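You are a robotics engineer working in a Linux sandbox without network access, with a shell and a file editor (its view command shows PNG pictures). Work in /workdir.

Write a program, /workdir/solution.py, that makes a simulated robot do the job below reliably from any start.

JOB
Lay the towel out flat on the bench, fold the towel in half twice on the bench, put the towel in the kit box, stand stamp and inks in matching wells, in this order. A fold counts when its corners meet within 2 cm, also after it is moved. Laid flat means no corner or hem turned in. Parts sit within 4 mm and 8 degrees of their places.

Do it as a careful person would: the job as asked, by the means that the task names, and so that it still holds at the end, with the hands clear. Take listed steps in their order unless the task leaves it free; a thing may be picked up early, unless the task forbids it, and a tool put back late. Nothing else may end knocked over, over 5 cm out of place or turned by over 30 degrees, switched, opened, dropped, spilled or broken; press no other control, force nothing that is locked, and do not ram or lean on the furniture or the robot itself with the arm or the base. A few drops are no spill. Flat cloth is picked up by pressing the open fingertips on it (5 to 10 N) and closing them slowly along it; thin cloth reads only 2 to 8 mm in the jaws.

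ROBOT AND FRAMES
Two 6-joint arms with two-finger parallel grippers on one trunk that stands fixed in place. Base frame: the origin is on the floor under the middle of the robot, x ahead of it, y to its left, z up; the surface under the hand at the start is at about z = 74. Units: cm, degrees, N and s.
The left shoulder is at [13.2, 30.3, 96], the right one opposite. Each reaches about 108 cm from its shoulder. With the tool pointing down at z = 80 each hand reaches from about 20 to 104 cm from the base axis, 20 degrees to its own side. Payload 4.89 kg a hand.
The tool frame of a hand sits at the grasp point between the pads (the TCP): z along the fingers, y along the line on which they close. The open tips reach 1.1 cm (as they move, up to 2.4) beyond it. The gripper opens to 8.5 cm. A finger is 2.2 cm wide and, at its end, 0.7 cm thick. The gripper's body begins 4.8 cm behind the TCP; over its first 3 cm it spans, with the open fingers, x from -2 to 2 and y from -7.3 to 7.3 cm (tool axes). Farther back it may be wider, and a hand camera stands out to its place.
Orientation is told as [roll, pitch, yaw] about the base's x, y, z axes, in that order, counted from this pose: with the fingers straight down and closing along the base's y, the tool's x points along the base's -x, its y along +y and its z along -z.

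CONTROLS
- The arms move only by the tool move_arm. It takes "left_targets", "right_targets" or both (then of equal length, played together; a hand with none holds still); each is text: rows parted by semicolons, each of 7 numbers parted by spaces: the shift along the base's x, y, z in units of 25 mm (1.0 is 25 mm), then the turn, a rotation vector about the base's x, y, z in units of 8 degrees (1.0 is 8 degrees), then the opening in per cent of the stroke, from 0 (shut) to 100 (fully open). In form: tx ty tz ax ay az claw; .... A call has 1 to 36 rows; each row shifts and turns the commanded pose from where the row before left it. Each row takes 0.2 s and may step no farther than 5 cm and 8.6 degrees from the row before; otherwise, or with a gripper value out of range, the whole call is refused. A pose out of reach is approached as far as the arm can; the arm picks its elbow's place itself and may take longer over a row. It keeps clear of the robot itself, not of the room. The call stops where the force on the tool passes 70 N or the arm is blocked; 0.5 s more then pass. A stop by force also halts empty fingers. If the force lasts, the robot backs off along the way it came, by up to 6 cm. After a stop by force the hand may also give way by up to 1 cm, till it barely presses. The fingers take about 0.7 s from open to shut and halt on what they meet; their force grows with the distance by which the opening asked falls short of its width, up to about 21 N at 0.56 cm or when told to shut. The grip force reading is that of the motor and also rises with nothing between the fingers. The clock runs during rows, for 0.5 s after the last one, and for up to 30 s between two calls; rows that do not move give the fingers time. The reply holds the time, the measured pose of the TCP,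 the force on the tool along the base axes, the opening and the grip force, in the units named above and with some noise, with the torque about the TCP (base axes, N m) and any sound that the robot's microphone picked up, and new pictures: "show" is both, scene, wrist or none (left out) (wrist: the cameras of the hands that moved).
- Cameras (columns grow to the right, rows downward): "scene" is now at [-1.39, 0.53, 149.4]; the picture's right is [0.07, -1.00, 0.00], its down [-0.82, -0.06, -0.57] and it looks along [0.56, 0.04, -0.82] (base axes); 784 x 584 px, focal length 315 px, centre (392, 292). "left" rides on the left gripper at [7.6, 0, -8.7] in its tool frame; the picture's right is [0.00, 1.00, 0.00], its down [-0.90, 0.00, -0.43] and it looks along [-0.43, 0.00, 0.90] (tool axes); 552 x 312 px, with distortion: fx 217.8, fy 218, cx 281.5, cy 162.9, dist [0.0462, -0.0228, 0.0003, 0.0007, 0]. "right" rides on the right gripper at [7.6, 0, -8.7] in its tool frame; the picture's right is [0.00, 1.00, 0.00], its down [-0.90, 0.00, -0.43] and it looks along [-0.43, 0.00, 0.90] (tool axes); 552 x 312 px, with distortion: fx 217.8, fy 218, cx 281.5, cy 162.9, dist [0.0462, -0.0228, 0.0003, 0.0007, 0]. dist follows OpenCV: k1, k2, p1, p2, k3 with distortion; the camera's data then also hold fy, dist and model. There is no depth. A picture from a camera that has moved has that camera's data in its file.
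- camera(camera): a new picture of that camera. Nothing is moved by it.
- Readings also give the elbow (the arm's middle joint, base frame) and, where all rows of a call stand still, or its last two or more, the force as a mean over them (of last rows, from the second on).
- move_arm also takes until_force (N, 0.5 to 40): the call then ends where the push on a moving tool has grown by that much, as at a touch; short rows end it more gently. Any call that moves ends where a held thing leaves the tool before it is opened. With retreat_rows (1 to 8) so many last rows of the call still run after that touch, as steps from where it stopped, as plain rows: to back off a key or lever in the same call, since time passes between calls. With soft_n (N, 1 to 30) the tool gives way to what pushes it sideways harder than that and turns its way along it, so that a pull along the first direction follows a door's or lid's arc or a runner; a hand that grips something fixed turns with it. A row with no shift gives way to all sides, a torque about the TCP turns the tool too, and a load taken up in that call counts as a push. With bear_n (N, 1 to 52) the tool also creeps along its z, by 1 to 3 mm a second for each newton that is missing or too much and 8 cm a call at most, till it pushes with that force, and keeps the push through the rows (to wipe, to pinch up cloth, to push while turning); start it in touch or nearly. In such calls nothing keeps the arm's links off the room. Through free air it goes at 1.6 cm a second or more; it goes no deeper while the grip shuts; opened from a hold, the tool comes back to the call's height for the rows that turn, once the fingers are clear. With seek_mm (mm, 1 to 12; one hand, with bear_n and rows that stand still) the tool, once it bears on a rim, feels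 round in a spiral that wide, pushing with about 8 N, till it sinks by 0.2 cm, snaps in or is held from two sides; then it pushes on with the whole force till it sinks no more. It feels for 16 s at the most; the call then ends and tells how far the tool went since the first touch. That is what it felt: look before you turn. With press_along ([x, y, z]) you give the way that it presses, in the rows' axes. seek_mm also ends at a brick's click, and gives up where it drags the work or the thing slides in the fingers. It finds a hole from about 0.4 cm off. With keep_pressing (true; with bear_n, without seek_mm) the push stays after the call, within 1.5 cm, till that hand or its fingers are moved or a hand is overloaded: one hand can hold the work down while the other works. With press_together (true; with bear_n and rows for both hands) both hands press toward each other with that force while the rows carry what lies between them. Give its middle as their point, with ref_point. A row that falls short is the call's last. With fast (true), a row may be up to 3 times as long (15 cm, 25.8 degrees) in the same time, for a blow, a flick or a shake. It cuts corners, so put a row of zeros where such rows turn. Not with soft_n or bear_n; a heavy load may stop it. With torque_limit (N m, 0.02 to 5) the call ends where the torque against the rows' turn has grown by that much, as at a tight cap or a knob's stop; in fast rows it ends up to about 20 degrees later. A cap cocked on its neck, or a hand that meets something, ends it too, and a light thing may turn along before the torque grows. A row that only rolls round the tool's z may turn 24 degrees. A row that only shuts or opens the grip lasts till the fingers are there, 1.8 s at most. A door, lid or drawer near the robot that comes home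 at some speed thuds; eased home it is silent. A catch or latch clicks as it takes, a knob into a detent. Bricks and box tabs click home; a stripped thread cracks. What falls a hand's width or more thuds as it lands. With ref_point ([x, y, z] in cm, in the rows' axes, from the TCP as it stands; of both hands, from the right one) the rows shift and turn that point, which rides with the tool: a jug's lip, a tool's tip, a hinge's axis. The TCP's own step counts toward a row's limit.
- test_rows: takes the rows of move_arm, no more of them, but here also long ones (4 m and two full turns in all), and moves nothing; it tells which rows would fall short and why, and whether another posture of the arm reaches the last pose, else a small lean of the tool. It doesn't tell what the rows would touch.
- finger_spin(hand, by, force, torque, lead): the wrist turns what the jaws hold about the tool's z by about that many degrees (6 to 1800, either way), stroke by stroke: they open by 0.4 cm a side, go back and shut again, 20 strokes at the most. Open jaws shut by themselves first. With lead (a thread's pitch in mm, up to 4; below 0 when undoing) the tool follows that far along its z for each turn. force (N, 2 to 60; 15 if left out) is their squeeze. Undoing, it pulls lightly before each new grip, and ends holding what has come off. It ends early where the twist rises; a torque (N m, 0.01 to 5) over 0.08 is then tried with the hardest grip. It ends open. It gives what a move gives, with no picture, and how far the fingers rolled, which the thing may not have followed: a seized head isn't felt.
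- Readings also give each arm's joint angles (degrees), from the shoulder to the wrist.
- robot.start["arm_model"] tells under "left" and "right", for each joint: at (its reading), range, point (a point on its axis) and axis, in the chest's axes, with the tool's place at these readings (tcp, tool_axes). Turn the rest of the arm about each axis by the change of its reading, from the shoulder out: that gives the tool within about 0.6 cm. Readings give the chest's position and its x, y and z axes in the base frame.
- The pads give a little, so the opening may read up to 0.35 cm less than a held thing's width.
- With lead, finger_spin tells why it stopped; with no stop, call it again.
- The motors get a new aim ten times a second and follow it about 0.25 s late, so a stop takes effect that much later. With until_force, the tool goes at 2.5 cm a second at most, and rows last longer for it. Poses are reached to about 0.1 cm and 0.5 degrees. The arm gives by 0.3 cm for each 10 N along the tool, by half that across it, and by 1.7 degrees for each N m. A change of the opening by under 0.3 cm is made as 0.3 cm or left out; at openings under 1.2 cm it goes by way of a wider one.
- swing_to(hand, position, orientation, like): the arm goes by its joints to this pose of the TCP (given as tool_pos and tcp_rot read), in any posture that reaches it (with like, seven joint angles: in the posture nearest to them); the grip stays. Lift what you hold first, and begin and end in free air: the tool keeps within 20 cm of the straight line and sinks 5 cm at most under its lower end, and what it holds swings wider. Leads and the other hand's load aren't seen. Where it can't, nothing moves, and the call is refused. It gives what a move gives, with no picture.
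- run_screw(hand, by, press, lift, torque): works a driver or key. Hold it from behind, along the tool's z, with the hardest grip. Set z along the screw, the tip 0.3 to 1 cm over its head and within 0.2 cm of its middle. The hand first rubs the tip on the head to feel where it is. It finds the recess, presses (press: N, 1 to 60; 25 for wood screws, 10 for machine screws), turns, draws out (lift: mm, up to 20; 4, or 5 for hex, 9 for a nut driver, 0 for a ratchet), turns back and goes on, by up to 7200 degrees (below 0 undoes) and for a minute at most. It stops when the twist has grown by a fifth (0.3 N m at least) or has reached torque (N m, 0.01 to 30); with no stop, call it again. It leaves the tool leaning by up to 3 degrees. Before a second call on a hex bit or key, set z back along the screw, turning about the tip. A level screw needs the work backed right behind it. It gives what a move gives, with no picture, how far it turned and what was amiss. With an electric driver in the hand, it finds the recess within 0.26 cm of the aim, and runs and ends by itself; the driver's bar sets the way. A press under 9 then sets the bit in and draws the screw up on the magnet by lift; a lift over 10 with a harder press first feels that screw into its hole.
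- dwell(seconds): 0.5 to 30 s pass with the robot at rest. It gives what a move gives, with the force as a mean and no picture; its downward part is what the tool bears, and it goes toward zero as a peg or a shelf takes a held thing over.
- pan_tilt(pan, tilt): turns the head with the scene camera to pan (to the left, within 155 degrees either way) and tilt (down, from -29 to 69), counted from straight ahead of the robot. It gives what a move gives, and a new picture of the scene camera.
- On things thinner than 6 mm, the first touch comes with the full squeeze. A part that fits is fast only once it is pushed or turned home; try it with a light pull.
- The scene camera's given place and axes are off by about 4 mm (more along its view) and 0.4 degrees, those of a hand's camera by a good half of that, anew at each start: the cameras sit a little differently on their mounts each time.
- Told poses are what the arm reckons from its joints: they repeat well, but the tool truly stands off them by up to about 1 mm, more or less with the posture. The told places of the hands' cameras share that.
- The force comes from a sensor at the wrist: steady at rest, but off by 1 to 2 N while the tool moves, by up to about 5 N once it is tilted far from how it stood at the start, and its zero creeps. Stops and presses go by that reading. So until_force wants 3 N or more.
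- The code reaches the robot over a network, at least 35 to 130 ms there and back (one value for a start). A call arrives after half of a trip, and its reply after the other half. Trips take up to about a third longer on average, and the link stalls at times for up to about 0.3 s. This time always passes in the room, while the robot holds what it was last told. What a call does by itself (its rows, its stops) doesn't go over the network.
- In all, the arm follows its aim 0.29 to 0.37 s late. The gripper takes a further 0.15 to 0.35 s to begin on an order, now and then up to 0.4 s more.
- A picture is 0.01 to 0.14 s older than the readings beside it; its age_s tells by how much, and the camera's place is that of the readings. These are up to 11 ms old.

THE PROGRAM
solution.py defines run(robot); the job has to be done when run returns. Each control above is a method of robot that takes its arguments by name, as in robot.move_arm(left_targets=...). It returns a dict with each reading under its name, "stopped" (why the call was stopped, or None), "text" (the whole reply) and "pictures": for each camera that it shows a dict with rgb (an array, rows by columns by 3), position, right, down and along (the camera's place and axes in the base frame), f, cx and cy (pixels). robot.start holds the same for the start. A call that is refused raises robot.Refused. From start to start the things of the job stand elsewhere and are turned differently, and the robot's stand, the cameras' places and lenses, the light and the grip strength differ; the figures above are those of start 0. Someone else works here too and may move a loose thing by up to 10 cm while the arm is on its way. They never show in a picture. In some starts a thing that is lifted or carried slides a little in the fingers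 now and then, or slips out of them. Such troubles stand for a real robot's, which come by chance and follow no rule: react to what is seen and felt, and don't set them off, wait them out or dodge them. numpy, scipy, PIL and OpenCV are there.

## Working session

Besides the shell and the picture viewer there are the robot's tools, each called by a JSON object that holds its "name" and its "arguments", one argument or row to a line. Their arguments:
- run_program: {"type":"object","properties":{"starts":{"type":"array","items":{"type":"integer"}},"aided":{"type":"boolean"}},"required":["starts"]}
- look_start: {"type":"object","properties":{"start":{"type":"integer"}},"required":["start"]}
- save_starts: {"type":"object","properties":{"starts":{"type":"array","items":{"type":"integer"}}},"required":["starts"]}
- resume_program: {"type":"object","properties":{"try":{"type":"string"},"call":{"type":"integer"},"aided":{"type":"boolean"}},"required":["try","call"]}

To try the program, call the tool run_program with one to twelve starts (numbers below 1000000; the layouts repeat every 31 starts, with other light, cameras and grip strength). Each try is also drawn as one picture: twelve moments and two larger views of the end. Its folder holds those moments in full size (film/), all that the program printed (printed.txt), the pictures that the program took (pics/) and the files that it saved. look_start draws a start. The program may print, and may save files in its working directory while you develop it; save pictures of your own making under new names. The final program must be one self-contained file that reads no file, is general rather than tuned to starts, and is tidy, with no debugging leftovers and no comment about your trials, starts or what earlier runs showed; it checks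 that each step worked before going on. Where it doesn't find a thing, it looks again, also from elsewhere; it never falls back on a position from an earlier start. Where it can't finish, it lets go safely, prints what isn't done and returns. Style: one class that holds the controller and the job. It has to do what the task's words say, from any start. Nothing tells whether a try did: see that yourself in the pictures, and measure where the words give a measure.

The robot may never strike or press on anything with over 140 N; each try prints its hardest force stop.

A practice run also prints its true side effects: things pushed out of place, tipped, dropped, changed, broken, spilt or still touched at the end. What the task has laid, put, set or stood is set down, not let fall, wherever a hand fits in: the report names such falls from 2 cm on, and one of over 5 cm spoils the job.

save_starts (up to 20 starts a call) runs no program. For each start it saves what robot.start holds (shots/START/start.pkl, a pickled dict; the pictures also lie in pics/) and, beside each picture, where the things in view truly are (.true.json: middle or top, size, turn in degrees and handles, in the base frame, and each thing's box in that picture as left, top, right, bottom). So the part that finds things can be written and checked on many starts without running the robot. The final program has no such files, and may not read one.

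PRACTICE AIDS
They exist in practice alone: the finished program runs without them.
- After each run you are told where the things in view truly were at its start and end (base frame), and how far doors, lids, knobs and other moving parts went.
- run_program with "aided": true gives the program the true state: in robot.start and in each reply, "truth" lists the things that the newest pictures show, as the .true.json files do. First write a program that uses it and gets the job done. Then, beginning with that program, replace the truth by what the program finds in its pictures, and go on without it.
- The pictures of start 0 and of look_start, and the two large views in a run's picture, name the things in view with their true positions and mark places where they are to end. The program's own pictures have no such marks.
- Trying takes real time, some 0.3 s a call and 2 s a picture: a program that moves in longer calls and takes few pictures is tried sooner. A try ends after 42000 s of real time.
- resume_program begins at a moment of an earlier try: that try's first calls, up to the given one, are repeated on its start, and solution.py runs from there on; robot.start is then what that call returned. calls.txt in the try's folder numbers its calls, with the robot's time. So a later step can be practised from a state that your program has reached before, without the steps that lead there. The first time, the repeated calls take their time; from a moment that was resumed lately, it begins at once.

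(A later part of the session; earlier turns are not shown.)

```bash
cd /workdir; for d in runs/134_start*; do echo "$(grep -h '>> VAR' $d/log.txt | cut -c4-) $(grep -h -m1 'K f2.hang' $d/log.txt | cut -c14-130 | sed 's/  */ /g')"; done | sort; grep -A28 "def pinch_ruck" src_bak_104/60_fold.py; cat runs/138_*/printed.txt | cut -c1-150 | head -20; cat runs/139_*/printed.txt | cut -c1-170| sed 's/  */ /g' | head -20; python3 - <<'E'
import pickle,zlib,base64
exec(open('dev/saved.py').read()); print(list(pickle.loads(zlib.decompress(base64.b64decode(SAVED)))))
E
```

```text
VAR 0 
VAR 0 
VAR 0 
VAR 0 
VAR 0 123 len -1.8 -0.5 0.5 -2.0 out 1.5 0.1 -0.1 0.8 at 18.9 16.2 | 1.7/2.9 | top 25.3 w 0.43 0.41
VAR 0 168 len -0.8 -0.8 0.8 -1.1 out 0.9 0.6 -0.6 0.5 at 18.4 17.4 | 3.5/3.5 | top 25.4 w 0.4 0.36
VAR 1 
VAR 1 
VAR 1 
VAR 1 
VAR 2 
VAR 2 
    def pinch_ruck(self, poses, way):
        """Pinch up both layers of a halved towel; grip anew where they are not shut flat in the jaws."""
        def astray():
            return [hand for hand in HANDS if not FOURFOLD < self.width(hand) < WEDGED]

        self.pinch_ridge(poses, way, WIDE_OPENING)
        for height in (5.0, 2.2):
            if astray():
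                self.go({hand: [self.shifted(pose, z=BENCH_Z + height)] for hand, pose in poses.items()}, step=1.2)
        for height in (1.3, 0.8, 2.0, 0.8):
            for hand in astray():
                self.set_jaws([hand], 2.4)
                self.go({hand: [self.shifted(poses[hand], z=BENCH_Z + height)]})
                self.set_jaws([hand], 0.0)
        if astray():
            raise RuntimeError("a hand has not got hold of both layers")

    def release_ridge(self):
        """Open both hands, draw them back along the fingers, and part them."""
        self.set_jaws(HANDS, 1.8)
        poses = {hand: self.pose(hand) for hand in HANDS}
        self.move({hand: [pose - [*5.5 * self.fingers_of(pose), 0, 0, 0], self.aside(hand, pose)]
                   for hand, pose in poses.items()}, step=2.5)

edge 8.639749108812182 -8.58537929850406 17.27537803509187 8.240495181067669 0.13059848878600888
f2.start 5 len  0.4 -0.1  0.1 -0.2 out  0.2  0.0 -0.0  0.1 at 23.6 16.1 z  0.2  0.0  0.0  0.4 | 47.8/47.8 | top 0.8 w 8.47 8.51
T 0 0.5 7 4.6 rim -1.30 w 0.44 0.44 z 74.33 14
T -8 0.2 7 4.6 rim -1.30 w 0.4 0.4 z 74.33 24
T 8 0.7 21 4.6 rim -1.30 w 0.4 0.4 z 74.59 34
T -15 0.5 7 6.2 rim 2.50 w 0.47 0.44 z 74.35 44
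T 15 1.1 21 4.6 rim 2.27 w 0.25 0.21 z 74.59 54
EXC RuntimeError: a hand is caught in the towel
edge 8.639749108812182 -8.58537929850406 17.27537803509187 8.240495181067669 0.13059848878600888
f2.start 5 len 0.4 -0.1 0.1 -0.2 out 0.2 0.0 -0.0 0.1 at 23.6 16.4 z 0.2 0.0 0.0 0.4 | 47.8/47.8 | top 0.8 w 8.47 8.51
f2.pin 10 len 0.4 0.1 -0.1 -0.7 out 0.2 -0.2 0.2 0.5 at 21.7 18.6 z 0.2 0.0 0.0 0.3 | 43.6/43.6 | top 2.1 w 0.32 4.64
f2.pin 14 len 0.4 0.1 -0.1 -0.6 out 0.1 -0.2 0.2 0.5 at 21.7 18.6 z 0.2 0.0 0.0 0.4 | 43.7/43.7 | top 1.8 w 5.28 4.64
f2.pin 17 len 0.3 -0.0 0.0 -0.5 out -0.0 -0.4 0.4 0.6 at 20.6 19.8 z 0.2 0.0 0.0 0.3 | 41.5/41.5 | top 2.8 w 0.47 4.64
f2.pin 21 len 0.2 -0.1 0.1 -0.4 out -0.1 -0.4 0.4 0.6 at 20.7 19.8 z 0.2 0.0 0.0 0.4 | 41.6/41.6 | top 2.5 w 6.23 4.64
f2.pin 24 len 0.4 0.1 -0.1 -0.8 out -0.1 -0.4 0.4 0.6 at 20.9 19.8 z 0.2 0.0 0.0 0.5 | 42.0/42.0 | top 3.2 w 0.44 4.64
f2.pin 28 len 0.4 0.1 -0.1 -0.8 out -0.1 -0.4 0.4 0.8 at 21.2 17.6 z 0.2 0.0 0.0 0.5 | 42.6/42.6 | top 3.0 w 0.44 0.36
f2.hang 32 len 0.1 0.4 -0.4 -2.3 out -1.9 -2.7 2.7 1.1 at 22.1 17.3 | 5.3/5.4 | top 25.4 w 0.44 0.32
f2.see 43 len 0.1 0.2 -0.2 -2.3 out -1.8 -2.7 2.6 2.1 at 21.7 17.7 z 0.0 0.1 0.0 0.3 | 5.3/5.3 | top 2.6 w 8.51 5.04
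f2 43 sides 26.0 22.4 23.7 16.9 miss 1.6 0.7 3.0 0.0 stray 2.6 area 473 cut 0
EXC RuntimeError: truly bad
['134_start187:142', '134_start156:97', '134_start182:149', '133_start108:166', '133_start120:89', '133_start94:81', '134_start187:173', '134_start156:128']
```

```bash
cd /workdir; cat src/55_smooth.py
```

```text
    # ------------------------------------------------------------------ smoothing

    def smooth_out(self, shape, tolerance):
        """Sweep out turned edges while that helps.  Gives the outline, and whether it is flat."""
        if not self.well_placed(shape) and self.slide(shape):
            shape = self.find_towel()
        totals = [np.inf, np.inf]
        while True:
            shape = self.scan(shape)
            if not self.lies_open(shape):
                return shape, False
            flaws = [flaw for flaw in self.flaws_of(shape) if flaw.size > 0.75]
            flat = all(flaw.size < tolerance for flaw in flaws)
            totals.append(sum(flaw.size for flaw in flaws))
            if not flaws or totals[-1] > 0.8 * totals[-2 if flat else -3]:
                return shape, flat
            self.iron(flaws)

    def square_up(self, shape):
        """Stretch the shorter diagonal of a towel that is pulled askew.  Gives its new outline."""
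        for _ in range(3):
            corners = self.box_round(shape).corners
            short, long = sorted((corners[[0, 2]], corners[[1, 3]]), key=lambda ends: self.gap(*ends))
            skew, way = self.gap(*long) - self.gap(*short), self.unit(short[0] - short[1])
            if skew < 0.6 or not any(
                    self.shove({hand: end + SIDE[hand] * np.outer([-inset, 0.45 + 0.4 * skew - inset], way)
                                for hand, end in zip(HANDS, short)}, rows=5) for inset in (4.5, 8, 12)):
                break
            shape = self.scan(shape)
        return shape

    def well_placed(self, shape):
        """Whether an open towel lies clear on the bench, with room for the hands at its corners."""
        room = min(self.clearance(shape.outline).min(), self.on_bench(shape.outline).min() - 1)
        return self.gap(shape.centre, self.site.centre) < 1.5 or (
            room > 1.0 and all(self.plan_pair(pair, -side) for side, pair in self.corners_of(shape).items()))

    def flaws_of(self, shape):
        """Where an open towel's corners and sides should end, which way, and how much they lack."""
        box = self.box_round(shape)
        lacks = np.maximum(np.tile([TOWEL_SHORT, TOWEL_LONG], 2) - box.sides - 0.6, 0)
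        for i, (corner, size) in enumerate(zip(box.corners, box.missing)):
            along = self.unit(box.corners[i - 3] - corner)
            out = -self.leftward(along)
            crease = shape.outline[np.linalg.norm(shape.outline - corner, axis=1) < 1.1 * size + 0.1]
            yield SimpleNamespace(point=corner, size=size,
                                  out=self.unit(corner - crease.mean(axis=0) + 0.3 * (out - along)))
            way, notch = ((shape.outline - corner) @ np.column_stack([along, -out])).T
            lack = np.interp(way, [0, box.sides[i]], [lacks[i - 1], lacks[i - 3]])
            ends = np.linspace(5, box.sides[i] - 5, 3 + i % 2)
            for first, last in zip(ends, ends[1:]):
                own = (way > first) & (way < last) & (notch < 12)
                worst = np.argmax(np.where(own, notch - 0.05 * abs(way - (first + last) / 2), -np.inf))
                yield SimpleNamespace(point=corner + way[worst] * along + lack[worst] * out, out=out,
                                      size=0.7 * (notch[worst] + lack[worst]))

    def pressings(self, hand, points):
        """The ways for the shut fingertips to go from point to point on the bench without turning."""
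        now, heading = self.pose(hand)[3], self.heading(points[1] - points[0])
        lean = 1.05 * max((self.leaned(hand, self.at(point, BENCH_Z + 2, 0.0))[4:6] for point in points),
                          key=np.linalg.norm)
        for turn in (-90, 90, 0, 180):
            pose = self.unwound(hand, self.at(points[0], BENCH_Z, heading + turn, lean))
            pose[2] += abs(self.turn_of(pose).as_matrix()[2, :2]) @ FINGERTIP_HALVES
            last = self.shifted(pose, points[1] - points[0])
            if all(self.comfortable(hand, end, 0.4) and self.headroom(end, 0.0) > 0.6
                   for end in (pose, last)):
                yield SimpleNamespace(pose=pose, last=last,
                                      cost=(turn % 180 == 0) + abs(pose[3] - now) / 300)

    def iron(self, flaws):
        """Share flaws out between the hands, and work on two at a time where there is room."""
        queues = {hand: [] for hand in HANDS}
        for flaw in flaws:
            leftish = (flaw.point - self.site.centre) @ self.site.left > 0
            for hand in HANDS if leftish else HANDS[::-1]:
                stands = list(self.ironing_stands(hand, flaw))
                if stands:
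                    queues[hand].append(stands)
                    break
        while any(queues.values()):
            options = {hand: queue[0] for hand, queue in queues.items() if queue}
            stands = self.cheapest(options, STROKE) or self.cheapest(dict([options.popitem()]), STROKE)
            self.iron_at(stands)
            for hand in stands:
                queues[hand].pop(0)

    def ironing_stands(self, hand, flaw):
        """The poses in which a hand's wide open fingers straddle a turned edge."""
        crease, behind = flaw.point - flaw.size * flaw.out, max(3.7 - flaw.size, flaw.size - 1.2)
        for swing in (0, 20, -20, 38, -38):
            out = self.toward(self.heading(flaw.out) + swing)
            for pose in self.stances(hand, crease - behind * out, out, 0.0, 6.0):
                cost = abs(swing) + np.hypot(*pose[4:6]) + abs(pose[3] - self.pose(hand)[3]) / 30
                yield SimpleNamespace(pose=pose, out=out, cost=cost, flaw=flaw)

    def iron_at(self, stands):
        """Pin the cloth with one finger, and sweep it outward with the other."""
        roll = self.roll_over(-HOVER, 1.2)
        self.touch_down({hand: stand.pose - [*3.0 * stand.out, 0, 0, *roll * stand.out]
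                         for hand, stand in stands.items()}, dict.fromkeys(stands, 1.2))
        self.stroke({hand: stand.out for hand, stand in stands.items()}, 7.2, 5, (1, 8, 4), -HOVER)
        self.lift(stands, 7, step=1.5, opening=STROKE)

    def slide(self, shape):
        """Press on both ends of the open towel and slide it onto the site.  False if it can't."""
        corners = self.box_round(shape).corners
        middle, left = corners.mean(axis=0), self.unit([1, 1, -1, -1] @ corners)
        leading = np.sign((self.site.centre - middle) @ self.site.ahead)
        for lead, half in product((9 * leading, 0, -9 * leading), (18, 13)):
            if self.shove({hand: [middle - lead * self.leftward(left) + SIDE[hand] * half * left,
                                  self.on_site(lead, SIDE[hand] * half)] for hand in HANDS}):
                self.laid = [self.on_site(*np.array([-self.leftward(left), left]) @ (place - middle))
                             for place in self.laid]
                self.towel_near = self.site.centre
                return True
        return False

    def shove(self, tracks, rows=13):
        """Press shut fingertips on the cloth and slide them from point to point, if the arms can."""
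        stands = self.cheapest({hand: list(self.pressings(hand, track)) for hand, track in tracks.items()}, 0.0)
        if stands:
            self.travel({hand: self.raised(stand.pose, 0.9) for hand, stand in stands.items()},
                        over=BENCH_Z + 8, opening=0.0)
            self.play({hand: self.pose(hand) + np.outer([0, 1, 1], stand.last - stand.pose)
                       for hand, stand in stands.items()}, [4, rows, 1], bear_n=4, press_along=[0, 0, -1])
            self.lift(stands, 7)
        return bool(stands)
```

```bash
cd /workdir; cp -r src src_bak_142; cat > dev/v.py <<'E'
LAX=2.0; FLAT_BY=330
import sys as _s
CONDS=[(3,2),(3,8),(10,2),(10,8),(25,2),(25,8),(10,20),(6,4)]
def _drags(j,c):
    way=j.toward(c.heading%180); out=j.toward(c.heading+90); hem=c.middle+(c.span/2-1.4)*out
    st=j.cheapest({h:list(j.dabbing_stands(h,hem+SIDE[h]*18.5*way,way,0)) for h in HANDS},4.4)
    if not st: return
    P={h:s.pose for h,s in st.items()}; j.touch_down(P,dict.fromkeys(P,4.4)); j.picture('scene')
    for i in range(3):
        f,n=CONDS[(3*j.idx+i)%8]; res=[]
        for s in(1,-1):
            k0=C_(j); p0={h:j.pose(h) for h in HANDS}
            j.play({h:j.pose(h)+np.outer([0,1,1],[*(2*s*way),0,0,0,0]) for h in HANDS},[4,n,1],bear_n=f,press_along=[0,0,-1]); j.picture('scene'); d=(C_(j)-k0)[:,:2]@way*s
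            for h in HANDS:
                own=(k0[:,:2]-c.middle)@way*SIDE[h]>0; F=np.array(j.state[h+'_force'])
                res.append('%.1f/%.1f/%.1f(%.1f,%.0f)'%((j.pose(h)-p0[h])[:2]@way*s,d[own&~j.inner][0],d[own&j.inner][0],-F[:2]@way*s,F[2]))
        log('>> DRAG',f,n,*res)
    j.lift(HANDS,6)
_fa=Dev.fold_across
def _across(j,c):
    _drags(j,c); sh=j.scan_strip(j.strip,c); return _fa(j,j.changed(j.second_crease(sh,c.heading),sense=c.sense))
Dev.fold_across=_across
around('scan_strip',None,lambda j,r,s,c:setattr(j,'strip',j.changed(s,pictures=[])))
def _ridge(j,poses,c):
    if c.layers==1: return KitJob.pinch_ridge(j,poses,c)
    a,b=poses; op,f,n=PINCH
    j.go({h:[j.shifted(p,z=76.5)] for h,p in poses.items()},opening=op); j.settle(poses); j.stroke(dict.fromkeys(poses,np.zeros(2)),0.,f,(4,n,3)); w=j.width(b)
    up=lambda hs,z:j.move({h:[j.shifted(poses[h],z=74+z)] for h in hs},step=1.)
    up(HANDS,5.5); j.picture('scene'); log('>> LIFTED',j.n,b,w,j.width(b),j.width(a)); K_(j,'pin')
    if not .34<j.width(b)<.56:
        up(HANDS,2.2); j.set_jaws([b],3.0); j.picture(b); up([b],.9); up([b],.9); j.set_jaws([b],0.); j.picture(b); log('>> REGRIP',j.n,j.width(b))
Dev.pinch_ridge=_ridge
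def _crease(j,poses,c):
    way,op=j.toward(c.heading),CREASE_BITES[4]+1; roll=j.roll_over(PAD_THICKNESS,op); a,b=poses
    poses={h:p+[*op/2*way,0,0,*-roll*way] for h,p in poses.items()}
    j.go({h:[j.shifted(p,z=77)] for h,p in poses.items()},opening=op); j.settle(poses)
    j.stroke({a:way},0.,10,(4,9,3),PAD_THICKNESS); wa=j.width(a); j.lift([a],BXLIFT,step=1.); j.picture(b)
    j.stroke({b:way},0.,10,(4,9,3),PAD_THICKNESS); log('>> SWEPT',j.n,b,j.width(b),wa)
Dev.pinch_crease=_crease
BAD=6; CREASE_BITES[4]=5.3; BXLIFT=2.5
VARS=[('','PINCH=%s'%(v,)) for v in ((4.6,4,9),(4.6,25,9),(4.6,10,3),(4.6,5,4))]
E
python3 dev/keys.py 201 204 208 215 217 120 223 224 187 156 182 108 >> dev/v.py
sed -i 's/max()>3.2: j.bad=True/max()>BAD: j.bad=True/; s/^Dev.phase=/BAD=3.2; Dev.phase=/' dev/gaps.py
sed -i 's/j.var=int(D.argmin() if D.min()<.03 else abs(P\[0\])\*100+.5)%len(VARS)/j.idx=int(D.argmin() if D.min()<.03 else abs(P[0])*100+.5); j.var=j.idx%len(VARS)/' dev/z.py
sed -i "/^around('stroke',None/d; /^around('pinch_ridge',None,_lifted)/d" dev/z.py
dev/build.sh dev/harness.py dev/gaps.py dev/z.py dev/v.py && grep -c "j.idx" solution.py; cat tmp/fake.py | cut -c1-220; sed -n '/def silhouette/,/^    def [a-z_]*(self, [a-z]*):$/p' src/40_towel_see.py | head -50
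```

```text
2
# smoke test of the motion code with a kinematic stand-in for the robot
import sys; sys.path.insert(0,'dev')
from off import *
def shp(j,c,u,L,W):
    v=j.leftward(u); K=[c+a*L/2*u+b*W/2*v for a,b in((1,1),(-1,1),(-1,-1),(1,-1))]
    o=j.evened(np.vstack([np.linspace(K[i],K[(i+1)%4],200)[:-1] for i in range(4)])); g=j.grid_around(c,40,1,74)
    return SimpleNamespace(outline=o,centre=c,area=L*W,cut=np.zeros(len(o),bool),pictures=[],grid=g,weave=np.ones((80,80),complex))
def fake(s):
    j=job(s); j.T=0; j.slack=2; j.low=99; j.W=0.19; j.least={2:.2,4:.25}; j.bites2=(3.4,); j.bites4=(4.,)
    def call(control,**k):
        n=0; R={h:np.array([r.split() for r in k[h+'_targets'].split(';')],float) for h in HANDS if h+'_targets' in k}
        for h,r in R.items():
            assert len(r)<=36 and np.linalg.norm(r[:,:3],axis=1).max()<=(6 if 'fast' in k else 2) and np.linalg.norm(r[:,3:6],axis=1).max()<=8.6/8*(3 if 'fast' in k else 1),(len(r),r); n=len(r)
        for i in range(n):
            for h,r in R.items():
                j.state[h+'_tool_pos']=j.state[h+'_tool_pos']+2.5*r[i,:3]*(0.7 if 'until_force' in k else 1)
                j.state[h+'_tcp_rot']=(Rotation.from_rotvec(8*r[i,3:6],degrees=True)*Rotation.from_euler('xyz',j.state[h+'_tcp_rot'],degrees=True)).as_euler('xyz',degrees=True)
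                j.state[h+'_grip_width']=max(r[i,6]*.085,.45)
            rb=j.room_between({h:j.pose(h) for h in HANDS})
            if rb<min(j.low-3,0.5): import traceback; print([f.name for f in traceback.extract_stack()][-7:-2],round(rb,1),j.pose("left"),j.pose("right"))
            j.low=min(j.low,rb)
        j.T+=n*.2+.5; j.state['stopped']=None; return {'stopped':None}
    j.call=call; j.picture=lambda c:None; j.find_box=lambda:None
    j.silhouette=lambda *a:j.shape
    j.towel_near=j.site.centre; j.park(*HANDS)
    return j
if __name__=='__main__':
  import time
  I=lambda v:str(np.round(v).astype(int).tolist()).replace(' ','')
  for s in map(int,sys.argv[1:]):
    j=fake(s); j.shape=shp(j,j.on_site(0,0),j.site.left,47.3,34.4); o=[]
    j.W=.6; j.holding=lambda:[h for h in HANDS if j.opening[h]==0]; pl=j.plan_lift
    def plan(c):
        t=time.time(); p=pl(c)
        for q in [p]:
            H=q.holds; o.append('| '+{OVER_BRINK:'brink',OVER_WALL:'wall',WITH_SWING:'swing'}.get(q.berth.profile,'down')+'%s c%.1f s%d%d %ds '%(I([*q.berth.end,q.berth.heading]),q.cost,q.sense,q.crease.sense,time.time()
        return p
    j.plan_lift=plan; t=time.time()
    def find(d=52):
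        a=47.3 if d>40 else 23.65
        j.shape=shp(j,j.towel_near+np.random.randn(2)*.6,j.toward(j.hd+90*(a>30)+np.random.randn()*(1 if a>30 else 4)),a,17.2); j.look_at(j.towel_near,d); return j.shape
    fly=j.fly
    def fl(p): j.hd=p.berth.heading; fly(p)
    j.find_towel=find; j.fly=fl
    try:
        c=j.fold_lengthwise(j.shape); st=dict(j.state)
        for c.sense in (1,):
            j.state=dict(st); j.box_towel(j.fold_across(c))
    except RuntimeError as e: o.append(str(e)[4:40]*('hangs' not in str(e)))
    print(s,I(j.site.centre),round(j.T),round(time.time()-t),round(j.low,1),*o,flush=True)
    def silhouette(self, pictures, near, half, cell):
        """The towel's outline from above, and where it runs out of sight; None if it isn't seen."""
        grid = self.grid_around(near, half, cell, BENCH_Z + 0.25)
        inside = self.on_bench(grid.points)
        cloth, weights, weave = 0.0, 0.0, 0.0
        for picture in pictures:
            layers, valid = self.sample(self.cloth_layers(picture), grid.points)
            top = np.uint8(inside > 3.5)
            wood = cv2.findNonZero(np.uint8(valid & (layers[..., 1] > 0.5) & (inside > -4)))
            if wood is not None:
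                cv2.fillConvexPoly(top, cv2.convexHull(wood), 1)
            ray = grid.points - picture.position
            weight = valid * ray[..., 2] ** 4 / (ray ** 2).sum(axis=2) ** 4
            cloth += weight * layers[..., 0] * top
            weights += weight
            weave += weight * self.weave_of(layers, cell)
        mask = ndimage.binary_fill_holes(self.largest(self.tidied(cloth > 0.5 * weights, 1, 1)))
        area = mask.sum() * cell ** 2
        if area < 0.7 * half:
            return None
        contour = max(cv2.findContours(np.uint8(mask), cv2.RETR_EXTERNAL, cv2.CHAIN_APPROX_NONE)[0],
                      key=len)[:, 0, ::-1]
        outline = self.evened(grid.origin + cell * contour)
        unseen = np.pad(weights[1:-1, 1:-1] == 0, 1, constant_values=True)
        unseen = np.float32(ndimage.binary_dilation(unseen, iterations=4))
        return SimpleNamespace(outline=outline, cut=self.read(grid, unseen, outline) > 0, area=area,
                               centre=grid.points[mask][:, :2].mean(axis=0), grid=grid,
                               pictures=pictures,
                               weave=ndimage.gaussian_filter(weave, 1.5 / cell))

    def weave_of(self, layers, cell):
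        """Which way the stripes run, as complex numbers whose phase is four times their angle."""
        slope = np.dstack(np.gradient(cv2.GaussianBlur(layers[..., 2], (0, 0), 0.2 / cell))) @ [1, 1j]
        within = cv2.erode(np.uint8(layers[..., 0] > 0.5), self.disc(round(0.9 / cell)))
        return within * abs(slope) * np.exp(4j * np.angle(slope))

    def runs_with_weave(self, shape, start, end):
        """Near 1 if the stripes beside a line follow it all the way, as by an uncovered hem."""
        line, aside = np.linspace(start, end, 24)[3:-3], self.leftward(self.unit(end - start))
        weave = self.read(shape.grid, shape.weave, [line + 2.5 * aside, line - 2.5 * aside])
        agreement = weave * np.exp(-4j * np.radians(self.heading(end - start)))
        return float((agreement.real / (abs(weave) + 0.03 * abs(weave).max() + 1e-30)).mean(axis=1).max())

    @staticmethod
    def evened(contour):
        """A closed contour, smoothed, running anticlockwise in even steps."""
        if cv2.contourArea(np.float32(contour), oriented=True) < 0:
            contour = contour[::-1]
        contour = ndimage.gaussian_filter1d(contour, 1.0, axis=0, mode="wrap")
        contour = np.vstack([contour, contour[0]])
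```

```bash
cd /workdir; sed -i 's/sh=j.scan_strip(j.strip,c)/sh=j.scan_strip(j.find_towel(),c)/; s/0.,f,(4,n,3)/0.,f,(4,n,4)/; /^around(.scan_strip/d' dev/v.py && dev/build.sh dev/harness.py dev/gaps.py dev/z.py dev/v.py && python3 -c "import solution" && cat > tmp/sm.py <<'E'
import sys,os; sys.path.insert(0,'tmp'); sys.path.insert(0,'dev')
import fake, solution as S, numpy as np
j=fake.fake(17); j.__class__=S.Dev; j.n=0; j.idx=0; j.state['time']=0; S.PINCH=(4.6,4,9); S.log=print
sh=fake.shp(j,j.on_site(-5,0),j.site.left,47.3,17.2); j.shape=sh; j.find_towel=lambda *a:sh
j.truth={'towel':dict(own_corners=[[*j.on_site(-13,s*23.6),74.1] for s in(1,-1,-1,1)],top_z=75)}; j.inner=np.array([1,1,0,0],bool); j.phase='f1'
j.holding=lambda:[h for h in S.HANDS if j.opening[h]==0]; j.checked=lambda s,*a:s; j.keep=lambda *a:0
c=j.changed(j.second_crease(sh,j.site.angle+90),sense=1); j.fold_across(c)
S._crease(j,{h:g.pose for h,g in j.plan.holds[0].items()},j.plan.crease)
E
OMP_NUM_THREADS=1 PYTHONPATH=. python3 tmp/sm.py 2>&1 | cut -c1-150 | tail -14
```

```text
Traceback (most recent call last):
  File "/workdir/tmp/sm.py", line 2, in <module>
    import fake, solution as S, numpy as np
  File "/workdir/tmp/fake.py", line 3, in <module>
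    from off import *
  File "/workdir/dev/off.py", line 3, in <module>
    from core import *
  File "/workdir/dev/core.py", line 10, in <module>
    import cv2
ModuleNotFoundError: No module named 'cv2'
```

```bash
cd /workdir; sed -i "1s/^import sys,os;/import sys,os; sys.path.insert(0,'.');/" tmp/sm.py; OMP_NUM_THREADS=1 python3 tmp/sm.py 2>&1 | cut -c1-150 | tail -14
```

```text
Traceback (most recent call last):
  File "/workdir/tmp/sm.py", line 7, in <module>
    c=j.changed(j.second_crease(sh,j.site.angle+90),sense=1); j.fold_across(c)
                                                              ~~~~~~~~~~~~~^^^
  File "/workdir/solution.py", line 2336, in _across
    _drags(j,c); sh=j.scan_strip(j.find_towel(),c); return _fa(j,j.changed(j.second_crease(sh,c.heading),sense=c.sense))
                                                           ~~~^^^^^^^^^^^^^^^^^^^^^^^^^^^^^^^^^^^^^^^^^^^^^^^^^^^^^^^^^^
  File "/workdir/solution.py", line 1707, in fold_across
    plan = self.lift_and_lay(crease, self.pinch_ridge)
  File "/workdir/solution.py", line 1723, in lift_and_lay
    plan = self.plan_lift(crease)
  File "/workdir/solution.py", line 1848, in plan_lift
    raise RuntimeError("the two hands can't carry the towel from where it lies")
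RuntimeError: the two hands can't carry the towel from where it lies
```

```bash
cd /workdir; sed -i "s/fake.fake(17)/fake.fake(7)/" tmp/sm.py; OMP_NUM_THREADS=1 python3 tmp/sm.py 2>&1 | cut -c1-110 | tail -12
```

```text
>> DRAG 3 2 2.0/0.0/0.0(0.0,0) 2.0/0.0/0.0(0.0,0) 2.0/-0.0/-0.0(-0.0,0) 2.0/-0.0/-0.0(-0.0,0)
>> DRAG 3 8 2.0/0.0/0.0(0.0,0) 2.0/0.0/0.0(0.0,0) 2.0/-0.0/-0.0(-0.0,0) 2.0/-0.0/-0.0(-0.0,0)
>> DRAG 10 2 2.0/0.0/0.0(0.0,0) 2.0/0.0/0.0(0.0,0) 2.0/-0.0/-0.0(-0.0,0) 2.0/-0.0/-0.0(-0.0,0)
>> PLAN brink [60.4, 24.0, 90.0]>[60,9,0] c1.6 sense 1/1 span 14.0 drop 21.4 [-90,-21,-21,30] [90,0,0,30]
>> K f2.start 0 len  0.0  0.0 -0.0 -0.0 out  0.0  0.0 -0.0 -0.0 at 23.6 16.0 z  0.0  0.0  0.0  0.0 | 47.2/47.2
>> LIFTED 0 left 0.45 0.45 0.45
>> K f2.pin 0 len  0.0  0.0 -0.0 -0.0 out  0.0  0.0 -0.0 -0.0 at 23.6 16.0 z  0.0  0.0  0.0  0.0 | 47.2/47.2 |
>> K f2.pin 0 len  0.0  0.0 -0.0 -0.0 out  0.0  0.0 -0.0 -0.0 at 23.6 16.0 z  0.0  0.0  0.0  0.0 | 47.2/47.2 |
>> K f2.hang 0 len  0.0  0.0  0.0  0.0 out 14.4 14.4 -14.4 -14.4 at 23.4 32.2 | 47.2/47.2 | top 1 w 0.45 0.45
>> SWEPT 0 right 0.45 0.45
```

{"name": "run_program", "arguments": {
  "starts": [201,204,208,215,217,120,223,224,187,156,182,108],
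  "aided": true
}}

```text
start 201: the program ran to its end; ended at 474 s after 206 calls; force stops 0; side effects: none; picture: runs/143_start201/film.png
truly, at the start (base frame, cm): towel middle [83.3, 38.6, 76.4], its own corners [[79.1, 51.1, 74.1], [89.6, 38.6, 74.1], [69.8, 28.1, 74.1], [82.5, 49.4, 75.8]], 16% lying open; bench top [97.3, -24.5, 74.0], turned -90.0 degrees; kit box top [73.8, -16.2, 74.5], turned -90.0 degrees; dot stamp middle [74.3, -44.2, 77.6], turned -176.0 degrees; red ink pot middle [80.9, -43.7, 76.9], turned -86.0 degrees; yellow ink pot middle [67.7, -44.6, 76.9], turned -86.0 degrees; green ink pot middle [61.1, -45.1, 76.9], turned -86.0 degrees; blue ink pot middle [87.5, -43.2, 76.9], turned -86.0 degrees; ink tray middle [74.3, -44.2, 74.5], turned -86.0 degrees; kit box middle [73.8, -19.5, 75.8], turned -90.0 degrees
truly, at the end (base frame, cm): towel middle [74.7, -18.3, 75.0], its own corners [[64.3, -8.8, 74.9], [61.7, -13.3, 74.6], [62.5, -11.3, 74.7], [62.6, -11.5, 74.8]], 26% lying open; bench top [97.3, -24.5, 74.0], turned -90.0 degrees; kit box top [73.8, -16.2, 74.5], turned -90.0 degrees; dot stamp middle [74.3, -44.2, 77.6], turned -176.0 degrees; red ink pot middle [80.9, -43.7, 76.9], turned -86.0 degrees; yellow ink pot middle [67.7, -44.6, 76.9], turned -86.0 degrees; green ink pot middle [61.1, -45.1, 76.9], turned -86.0 degrees; blue ink pot middle [87.5, -43.2, 76.9], turned -86.0 degrees; kit box middle [73.8, -19.5, 75.8], turned -90.0 degrees; ink tray middle [74.3, -44.2, 74.5], turned -86.0 degrees

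start 204: the program ran to its end; ended at 343 s after 158 calls; force stops 0; side effects: none; picture: runs/143_start204/film.png
truly, at the start (base frame, cm): towel middle [58.1, 75.1, 76.6], its own corners [[51.2, 87.0, 74.1], [63.4, 77.6, 74.1], [46.7, 65.7, 74.1], [54.4, 84.2, 78.3]], 18% lying open; bench top [72.3, 15.5, 74.0], turned -90.0 degrees; kit box top [48.8, 23.8, 74.5], turned -90.0 degrees; dot stamp middle [51.6, -2.9, 77.6], turned -175.0 degrees; red ink pot middle [58.2, -2.4, 76.9], turned -85.0 degrees; yellow ink pot middle [46.3, -4.6, 76.9], turned -68.0 degrees; green ink pot middle [38.4, -4.0, 76.9], turned -85.0 degrees; blue ink pot middle [64.7, -1.9, 76.9], turned -85.0 degrees; ink tray middle [51.6, -2.9, 74.5], turned -85.0 degrees; kit box middle [48.8, 20.5, 75.8], turned -90.0 degrees
truly, at the end (base frame, cm): towel middle [87.6, 4.0, 74.1], its own corners [[104.2, -20.2, 74.1], [104.6, 26.7, 75.6], [70.9, 27.8, 74.1], [70.0, -18.7, 74.9]], 100% lying open; bench top [72.3, 15.5, 74.0], turned -90.0 degrees; kit box top [48.8, 23.8, 74.5], turned -90.0 degrees; dot stamp middle [51.6, -2.9, 77.6], turned -175.0 degrees; red ink pot middle [58.2, -2.4, 76.9], turned -85.0 degrees; yellow ink pot middle [46.3, -4.6, 76.9], turned -68.0 degrees; green ink pot middle [38.4, -4.0, 76.9], turned -85.0 degrees; blue ink pot middle [64.7, -1.9, 76.9], turned -85.0 degrees

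start 208: the program ran to its end; ended at 331 s after 148 calls; force stops 0; side effects: none; picture: runs/143_start208/film.png
truly, at the start (base frame, cm): towel middle [74.1, 66.5, 76.9], its own corners [[65.5, 76.5, 74.1], [79.3, 69.9, 74.2], [66.8, 53.8, 74.1], [70.6, 76.8, 79.0]], 16% lying open; bench top [77.3, 10.5, 74.0], turned -90.0 degrees; kit box top [53.8, 18.8, 74.5], turned -90.0 degrees; dot stamp middle [54.7, -8.7, 77.6], turned 175.0 degrees; red ink pot middle [61.3, -9.2, 76.9], turned -95.0 degrees; yellow ink pot middle [48.2, -8.1, 76.9], turned -95.0 degrees; green ink pot middle [41.6, -7.6, 76.9], turned -95.0 degrees; blue ink pot middle [66.9, -8.7, 76.9], turned -12.0 degrees; ink tray middle [54.7, -8.7, 74.5], turned -95.0 degrees; kit box middle [53.8, 15.5, 75.8], turned -90.0 degrees
truly, at the end (base frame, cm): towel middle [88.8, 3.2, 74.3], its own corners [[72.0, 22.6, 76.0], [73.0, -18.2, 74.1], [106.6, -19.5, 74.9], [96.6, 21.3, 74.8]], 84% lying open; bench top [77.3, 10.5, 74.0], turned -90.0 degrees; kit box top [53.8, 18.8, 74.5], turned -90.0 degrees; dot stamp middle [54.7, -8.7, 77.6], turned 175.0 degrees; red ink pot middle [61.3, -9.2, 76.9], turned -95.0 degrees; yellow ink pot middle [48.2, -8.1, 76.9], turned -95.0 degrees; green ink pot middle [41.6, -7.6, 76.9], turned -95.0 degrees; blue ink pot middle [66.9, -8.7, 76.9], turned -12.0 degrees; ink tray middle [54.7, -8.7, 74.5], turned -95.0 degrees; kit box middle [53.8, 15.5, 75.8], turned -90.0 degrees; yellow t-shirt middle [72.0, -47.5, 76.2], its own corners (two of the hem, then the upper outer ends) [[66.9, -49.8, 74.3], [72.4, -46.9, 74.2], [75.2, -53.7, 74.1], [67.6, -36.0, 74.1]], the middle of its top edge [76.5, -44.0,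 74.2], 22% lying open

start 215: the program ran to its end; ended at 359 s after 177 calls; force stops 0; side effects: none; picture: runs/143_start215/film.png
truly, at the start (base frame, cm): towel middle [75.5, 8.5, 76.5], its own corners [[66.1, 18.9, 74.1], [80.6, 13.0, 74.1], [66.6, -3.4, 74.1], [73.0, 19.3, 76.6]], 18% lying open; bench top [87.3, -54.5, 74.0], turned -90.0 degrees; kit box top [63.8, -46.2, 74.5], turned -90.0 degrees; dot stamp middle [68.6, -71.1, 77.6], turned -175.0 degrees; red ink pot middle [76.4, -71.1, 76.9], turned -84.0 degrees; yellow ink pot middle [62.0, -71.6, 76.9], turned -85.0 degrees; green ink pot middle [55.4, -72.2, 76.9], turned -85.0 degrees; blue ink pot middle [81.7, -70.1, 76.9], turned -85.0 degrees; kit box middle [63.8, -49.5, 75.8], turned -90.0 degrees; ink tray middle [68.6, -71.1, 74.5], turned -85.0 degrees
truly, at the end (base frame, cm): towel middle [75.2, -0.7, 74.8], its own corners [[58.1, 18.3, 74.1], [60.3, -16.0, 75.7], [84.5, -24.6, 74.4], [91.1, 20.0, 74.1]], 77% lying open; kit box top [63.8, -46.2, 74.5], turned -90.0 degrees; kit box middle [63.8, -49.5, 75.8], turned -90.0 degrees

start 217: the program ran to its end; ended at 465 s after 179 calls; force stops 0; side effects: none; picture: runs/143_start217/film.png
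truly, at the start (base frame, cm): towel middle [58.6, 82.1, 76.2], its own corners [[53.9, 94.4, 74.1], [63.9, 83.2, 74.1], [48.6, 74.0, 74.4], [61.6, 92.4, 74.1]], 18% lying open; bench top [67.3, 15.5, 74.0], turned -90.0 degrees; kit box top [43.8, 23.8, 74.5], turned -90.0 degrees; dot stamp middle [47.8, -0.6, 77.6], turned -175.0 degrees; red ink pot middle [54.4, -0.1, 76.9], turned -85.0 degrees; yellow ink pot middle [41.2, -1.1, 76.9], turned -85.0 degrees; green ink pot middle [34.6, -1.6, 76.9], turned -85.0 degrees; blue ink pot middle [60.9, 0.5, 76.9], turned -85.0 degrees; ink tray middle [47.8, -0.6, 74.5], turned -85.0 degrees; kit box middle [43.8, 20.5, 75.8], turned -90.0 degrees
truly, at the end (base frame, cm): towel middle [43.6, 24.3, 74.8], its own corners [[33.4, 13.7, 74.6], [33.3, 17.1, 75.9], [31.9, 17.6, 75.6], [33.0, 14.2, 74.6]], 28% lying open; bench top [67.3, 15.5, 74.0], turned -90.0 degrees; kit box top [43.8, 23.8, 74.5], turned -90.0 degrees; dot stamp middle [47.8, -0.6, 77.6], turned -175.0 degrees; red ink pot middle [54.4, -0.1, 76.9], turned -85.0 degrees; yellow ink pot middle [41.2, -1.1, 76.9], turned -85.0 degrees; green ink pot middle [34.6, -1.6, 76.9], turned -85.0 degrees; blue ink pot middle [60.9, 0.5, 76.9], turned -85.0 degrees; kit box middle [43.8, 20.5, 75.8], turned -90.0 degrees; yellow t-shirt middle [62.0, -42.5, 76.2], its own corners (two of the hem, then the upper outer ends) [[56.9, -44.8, 74.3], [62.4, -41.9, 74.2], [65.2, -48.7, 74.1], [57.6, -31.0, 74.1]], the middle of its top edge [66.5, -39.0, 74.2], 22% lying open; ink tray middle [47.8, -0.6, 74.5], turned -85.0 degrees

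start 120: the program ran to its end; ended at 361 s after 165 calls; force stops 0; side effects: none; picture: runs/143_start120/film.png
truly, at the start (base frame, cm): towel middle [68.1, 37.6, 76.2], its own corners [[67.6, 50.8, 74.1], [73.5, 36.9, 74.1], [51.5, 34.9, 74.1], [74.1, 46.7, 74.1]], 20% lying open; bench top [82.3, -19.5, 74.0], turned -90.0 degrees; kit box top [58.8, -11.2, 74.5], turned -90.0 degrees; dot stamp middle [61.0, -39.8, 77.6], turned -78.0 degrees; red ink pot middle [67.8, -39.8, 76.9], turned 178.0 degrees; yellow ink pot middle [53.5, -39.3, 76.9], turned -89.0 degrees; green ink pot middle [46.9, -39.4, 76.9], turned -89.0 degrees; blue ink pot middle [73.7, -39.8, 76.9], turned 107.0 degrees; ink tray middle [60.1, -39.0, 74.5], turned -89.0 degrees; kit box middle [58.8, -14.5, 75.8], turned -90.0 degrees
truly, at the end (base frame, cm): towel middle [66.2, 29.8, 74.1], its own corners [[82.7, 53.8, 74.1], [79.0, 10.9, 74.1], [49.9, 5.8, 74.1], [48.6, 52.5, 74.9]], 99% lying open; bench top [82.3, -19.5, 74.0], turned -90.0 degrees; kit box top [58.8, -11.2, 74.5], turned -90.0 degrees; kit box middle [58.8, -14.5, 75.8], turned -90.0 degrees

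start 223: the program ran to its end; ended at 440 s after 199 calls; force stops 0; side effects: none; picture: runs/143_start223/film.png
truly, at the start (base frame, cm): towel middle [79.7, 32.9, 76.8], its own corners [[80.4, 46.1, 74.1], [85.2, 31.4, 74.1], [64.9, 29.6, 74.1], [82.0, 40.7, 78.9]], 17% lying open; bench top [87.3, -24.5, 74.0], turned -90.0 degrees; kit box top [63.8, -16.2, 74.5], turned -90.0 degrees; dot stamp middle [67.1, -43.4, 77.6], turned -81.0 degrees; red ink pot middle [74.3, -41.4, 76.9], turned -80.0 degrees; yellow ink pot middle [61.3, -43.8, 76.9], turned -80.0 degrees; green ink pot middle [54.8, -45.0, 76.9], turned -80.0 degrees; blue ink pot middle [80.8, -40.2, 76.9], turned -80.0 degrees; ink tray middle [67.8, -42.6, 74.5], turned -80.0 degrees; kit box middle [63.8, -19.5, 75.8], turned -90.0 degrees
truly, at the end (base frame, cm): towel middle [59.2, 11.2, 75.3], its own corners [[52.2, 2.6, 74.2], [48.4, 2.6, 74.8], [45.4, 9.1, 74.1], [47.2, 7.6, 74.6]], 27% lying open; bench top [87.3, -24.5, 74.0], turned -90.0 degrees; kit box top [63.8, -16.2, 74.5], turned -90.0 degrees; dot stamp middle [67.1, -43.4, 77.6], turned -81.0 degrees; red ink pot middle [74.3, -41.4, 76.9], turned -80.0 degrees; yellow ink pot middle [61.3, -43.8, 76.9], turned -80.0 degrees; green ink pot middle [54.8, -45.0, 76.9], turned -80.0 degrees; blue ink pot middle [80.8, -40.2, 76.9], turned -80.0 degrees; kit box middle [63.8, -19.5, 75.8], turned -90.0 degrees; ink tray middle [67.8, -42.6, 74.5], turned -80.0 degrees

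start 224: the program ran to its end; ended at 474 s after 197 calls; force stops 0; side effects: none; picture: runs/143_start224/film.png
truly, at the start (base frame, cm): towel middle [60.6, 33.3, 76.6], its own corners [[58.7, 46.6, 74.1], [66.7, 32.7, 74.1], [50.8, 26.0, 74.1], [65.0, 42.6, 76.1]], 16% lying open; bench top [77.3, -24.5, 74.0], turned -90.0 degrees; kit box top [53.8, -16.2, 74.5], turned -90.0 degrees; dot stamp middle [56.8, -43.5, 77.6], turned -176.0 degrees; red ink pot middle [63.4, -43.1, 76.9], turned -86.0 degrees; yellow ink pot middle [50.2, -44.0, 76.9], turned -86.0 degrees; green ink pot middle [43.7, -44.5, 76.9], turned -86.0 degrees; blue ink pot middle [70.0, -42.6, 76.9], turned -86.0 degrees; ink tray middle [56.8, -43.5, 74.5], turned -86.0 degrees; kit box middle [53.8, -19.5, 75.8], turned -90.0 degrees
truly, at the end (base frame, cm): towel middle [53.3, -17.3, 74.8], its own corners [[41.8, -9.0, 74.9], [41.2, -10.6, 75.2], [42.9, -8.6, 74.9], [41.9, -9.1, 74.6]], 26% lying open; bench top [77.3, -24.5, 74.0], turned -90.0 degrees; kit box top [53.8, -16.2, 74.5], turned -90.0 degrees; dot stamp middle [56.8, -43.5, 77.6], turned -176.0 degrees; red ink pot middle [63.4, -43.1, 76.9], turned -86.0 degrees; yellow ink pot middle [50.2, -44.0, 76.9], turned -86.0 degrees; green ink pot middle [43.7, -44.5, 76.9], turned -86.0 degrees; blue ink pot middle [70.0, -42.6, 76.9], turned -86.0 degrees; kit box middle [53.8, -19.5, 75.8], turned -90.0 degrees; ink tray middle [56.8, -43.5, 74.5], turned -86.0 degrees

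start 187: the program ran to its end; ended at 593 s after 264 calls; force stops 0; side effects: none; picture: runs/143_start187/film.png
truly, at the start (base frame, cm): towel middle [75.6, 25.4, 76.8], its own corners [[71.7, 38.5, 74.1], [82.8, 27.7, 74.1], [62.9, 14.8, 74.1], [74.1, 34.4, 78.4]], 15% lying open; bench top [82.3, -29.5, 74.0], turned -90.0 degrees; kit box top [58.8, -21.2, 74.5], turned -90.0 degrees; dot stamp middle [59.9, -47.3, 77.6], turned -177.0 degrees; red ink pot middle [66.5, -47.0, 76.9], turned -87.0 degrees; yellow ink pot middle [53.4, -47.7, 76.9], turned -87.0 degrees; green ink pot middle [46.8, -48.0, 76.9], turned -87.0 degrees; blue ink pot middle [73.1, -46.6, 76.9], turned -87.0 degrees; kit box middle [58.8, -24.5, 75.8], turned -90.0 degrees; ink tray middle [59.9, -47.3, 74.5], turned -87.0 degrees
truly, at the end (base frame, cm): towel middle [59.1, -20.1, 74.9], its own corners [[46.8, -26.6, 74.9], [48.2, -28.1, 75.3], [48.2, -28.5, 75.0], [48.9, -27.0, 77.4]], 26% lying open; bench top [82.3, -29.5, 74.0], turned -90.0 degrees; kit box top [58.8, -21.2, 74.5], turned -90.0 degrees; dot stamp middle [59.9, -47.3, 77.6], turned -177.0 degrees; red ink pot middle [66.5, -47.0, 76.9], turned -87.0 degrees; yellow ink pot middle [53.4, -47.7, 76.9], turned -87.0 degrees; green ink pot middle [46.8, -48.0, 76.9], turned -87.0 degrees; blue ink pot middle [73.1, -46.6, 76.9], turned -87.0 degrees; kit box middle [58.8, -24.5, 75.8], turned -90.0 degrees; ink tray middle [59.9, -47.3, 74.5], turned -87.0 degrees

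start 156: the program ran to its end; ended at 430 s after 188 calls; force stops 0; side effects: none; picture: runs/143_start156/film.png
truly, at the start (base frame, cm): towel middle [75.6, 25.4, 76.8], its own corners [[71.7, 38.5, 74.1], [82.8, 27.7, 74.1], [62.9, 14.8, 74.1], [74.1, 34.4, 78.4]], 15% lying open; bench top [82.3, -29.5, 74.0], turned -90.0 degrees; kit box top [58.8, -21.2, 74.5], turned -90.0 degrees; dot stamp middle [59.9, -47.3, 77.6], turned -177.0 degrees; red ink pot middle [66.5, -47.0, 76.9], turned -87.0 degrees; yellow ink pot middle [53.4, -47.7, 76.9], turned -87.0 degrees; green ink pot middle [46.8, -48.0, 76.9], turned -87.0 degrees; blue ink pot middle [73.1, -46.6, 76.9], turned -87.0 degrees; kit box middle [58.8, -24.5, 75.8], turned -90.0 degrees; ink tray middle [59.9, -47.3, 74.5], turned -87.0 degrees
truly, at the end (base frame, cm): towel middle [66.9, 20.1, 74.2], its own corners [[83.4, -3.5, 74.1], [83.3, 43.5, 74.9], [49.6, 43.1, 74.1], [49.6, -2.5, 75.0]], 97% lying open; kit box top [58.8, -21.2, 74.5], turned -90.0 degrees; dot stamp middle [59.9, -47.3, 77.6], turned -177.0 degrees; red ink pot middle [66.5, -47.0, 76.9], turned -87.0 degrees; yellow ink pot middle [53.4, -47.7, 76.9], turned -87.0 degrees; green ink pot middle [46.8, -48.0, 76.9], turned -87.0 degrees; blue ink pot middle [73.1, -46.6, 76.9], turned -87.0 degrees; kit box middle [58.8, -24.5, 75.8], turned -90.0 degrees

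start 182: the program ran to its end; ended at 492 s after 205 calls; force stops 0; side effects: none; picture: runs/143_start182/film.png
truly, at the start (base frame, cm): towel middle [68.1, 37.6, 76.2], its own corners [[67.6, 50.8, 74.1], [73.5, 36.9, 74.1], [51.5, 34.9, 74.1], [74.1, 46.7, 74.1]], 20% lying open; bench top [82.3, -19.5, 74.0], turned -90.0 degrees; kit box top [58.8, -11.2, 74.5], turned -90.0 degrees; dot stamp middle [61.0, -39.8, 77.6], turned -78.0 degrees; red ink pot middle [67.8, -39.9, 76.9], turned 178.0 degrees; yellow ink pot middle [53.5, -39.3, 76.9], turned -89.0 degrees; green ink pot middle [46.9, -39.4, 76.9], turned -89.0 degrees; blue ink pot middle [73.7, -39.8, 76.9], turned 107.0 degrees; kit box middle [58.8, -14.5, 75.8], turned -90.0 degrees; ink tray middle [60.1, -39.1, 74.5], turned -89.0 degrees
truly, at the end (base frame, cm): towel middle [58.9, -11.4, 74.9], its own corners [[49.1, -0.6, 76.1], [48.4, -4.5, 76.1], [47.4, -4.9, 74.9], [48.9, -1.0, 75.9]], 28% lying open; bench top [82.3, -19.5, 74.0], turned -90.0 degrees; kit box top [58.8, -11.2, 74.5], turned -90.0 degrees; dot stamp middle [61.0, -39.8, 77.6], turned -78.0 degrees; red ink pot middle [67.8, -39.9, 76.9], turned 178.0 degrees; yellow ink pot middle [53.5, -39.3, 76.9], turned -89.0 degrees; green ink pot middle [46.9, -39.4, 76.9], turned -89.0 degrees; blue ink pot middle [73.7, -39.8, 76.9], turned 107.0 degrees; kit box middle [58.8, -14.5, 75.8], turned -90.0 degrees; ink tray middle [60.1, -39.1, 74.5], turned -89.0 degrees

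start 108: the program ran to its end; ended at 531 s after 222 calls; force stops 0; side effects: none; picture: runs/143_start108/film.png
truly, at the start (base frame, cm): towel middle [83.3, 38.6, 76.4], its own corners [[79.1, 51.1, 74.1], [89.6, 38.6, 74.1], [69.8, 28.1, 74.1], [82.5, 49.4, 75.8]], 16% lying open; bench top [97.3, -24.5, 74.0], turned -90.0 degrees; kit box top [73.8, -16.2, 74.5], turned -90.0 degrees; dot stamp middle [74.3, -44.2, 77.6], turned -176.0 degrees; red ink pot middle [80.9, -43.7, 76.9], turned -86.0 degrees; yellow ink pot middle [67.7, -44.6, 76.9], turned -86.0 degrees; green ink pot middle [61.1, -45.1, 76.9], turned -86.0 degrees; blue ink pot middle [87.5, -43.2, 76.9], turned -86.0 degrees; ink tray middle [74.3, -44.2, 74.5], turned -86.0 degrees; kit box middle [73.8, -19.5, 75.8], turned -90.0 degrees
truly, at the end (base frame, cm): towel middle [74.5, -17.4, 74.9], its own corners [[65.2, -7.5, 75.6], [62.5, -10.4, 74.6], [62.3, -10.6, 74.7], [62.6, -10.9, 76.1]], 26% lying open; bench top [97.3, -24.5, 74.0], turned -90.0 degrees; kit box top [73.8, -16.2, 74.5], turned -90.0 degrees; dot stamp middle [74.3, -44.2, 77.6], turned -176.0 degrees; red ink pot middle [80.9, -43.7, 76.9], turned -86.0 degrees; yellow ink pot middle [67.7, -44.6, 76.9], turned -86.0 degrees; green ink pot middle [61.1, -45.1, 76.9], turned -86.0 degrees; blue ink pot middle [87.5, -43.2, 76.9], turned -86.0 degrees; kit box middle [73.8, -19.5, 75.8], turned -90.0 degrees; ink tray middle [74.3, -44.2, 74.5], turned -86.0 degrees
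```

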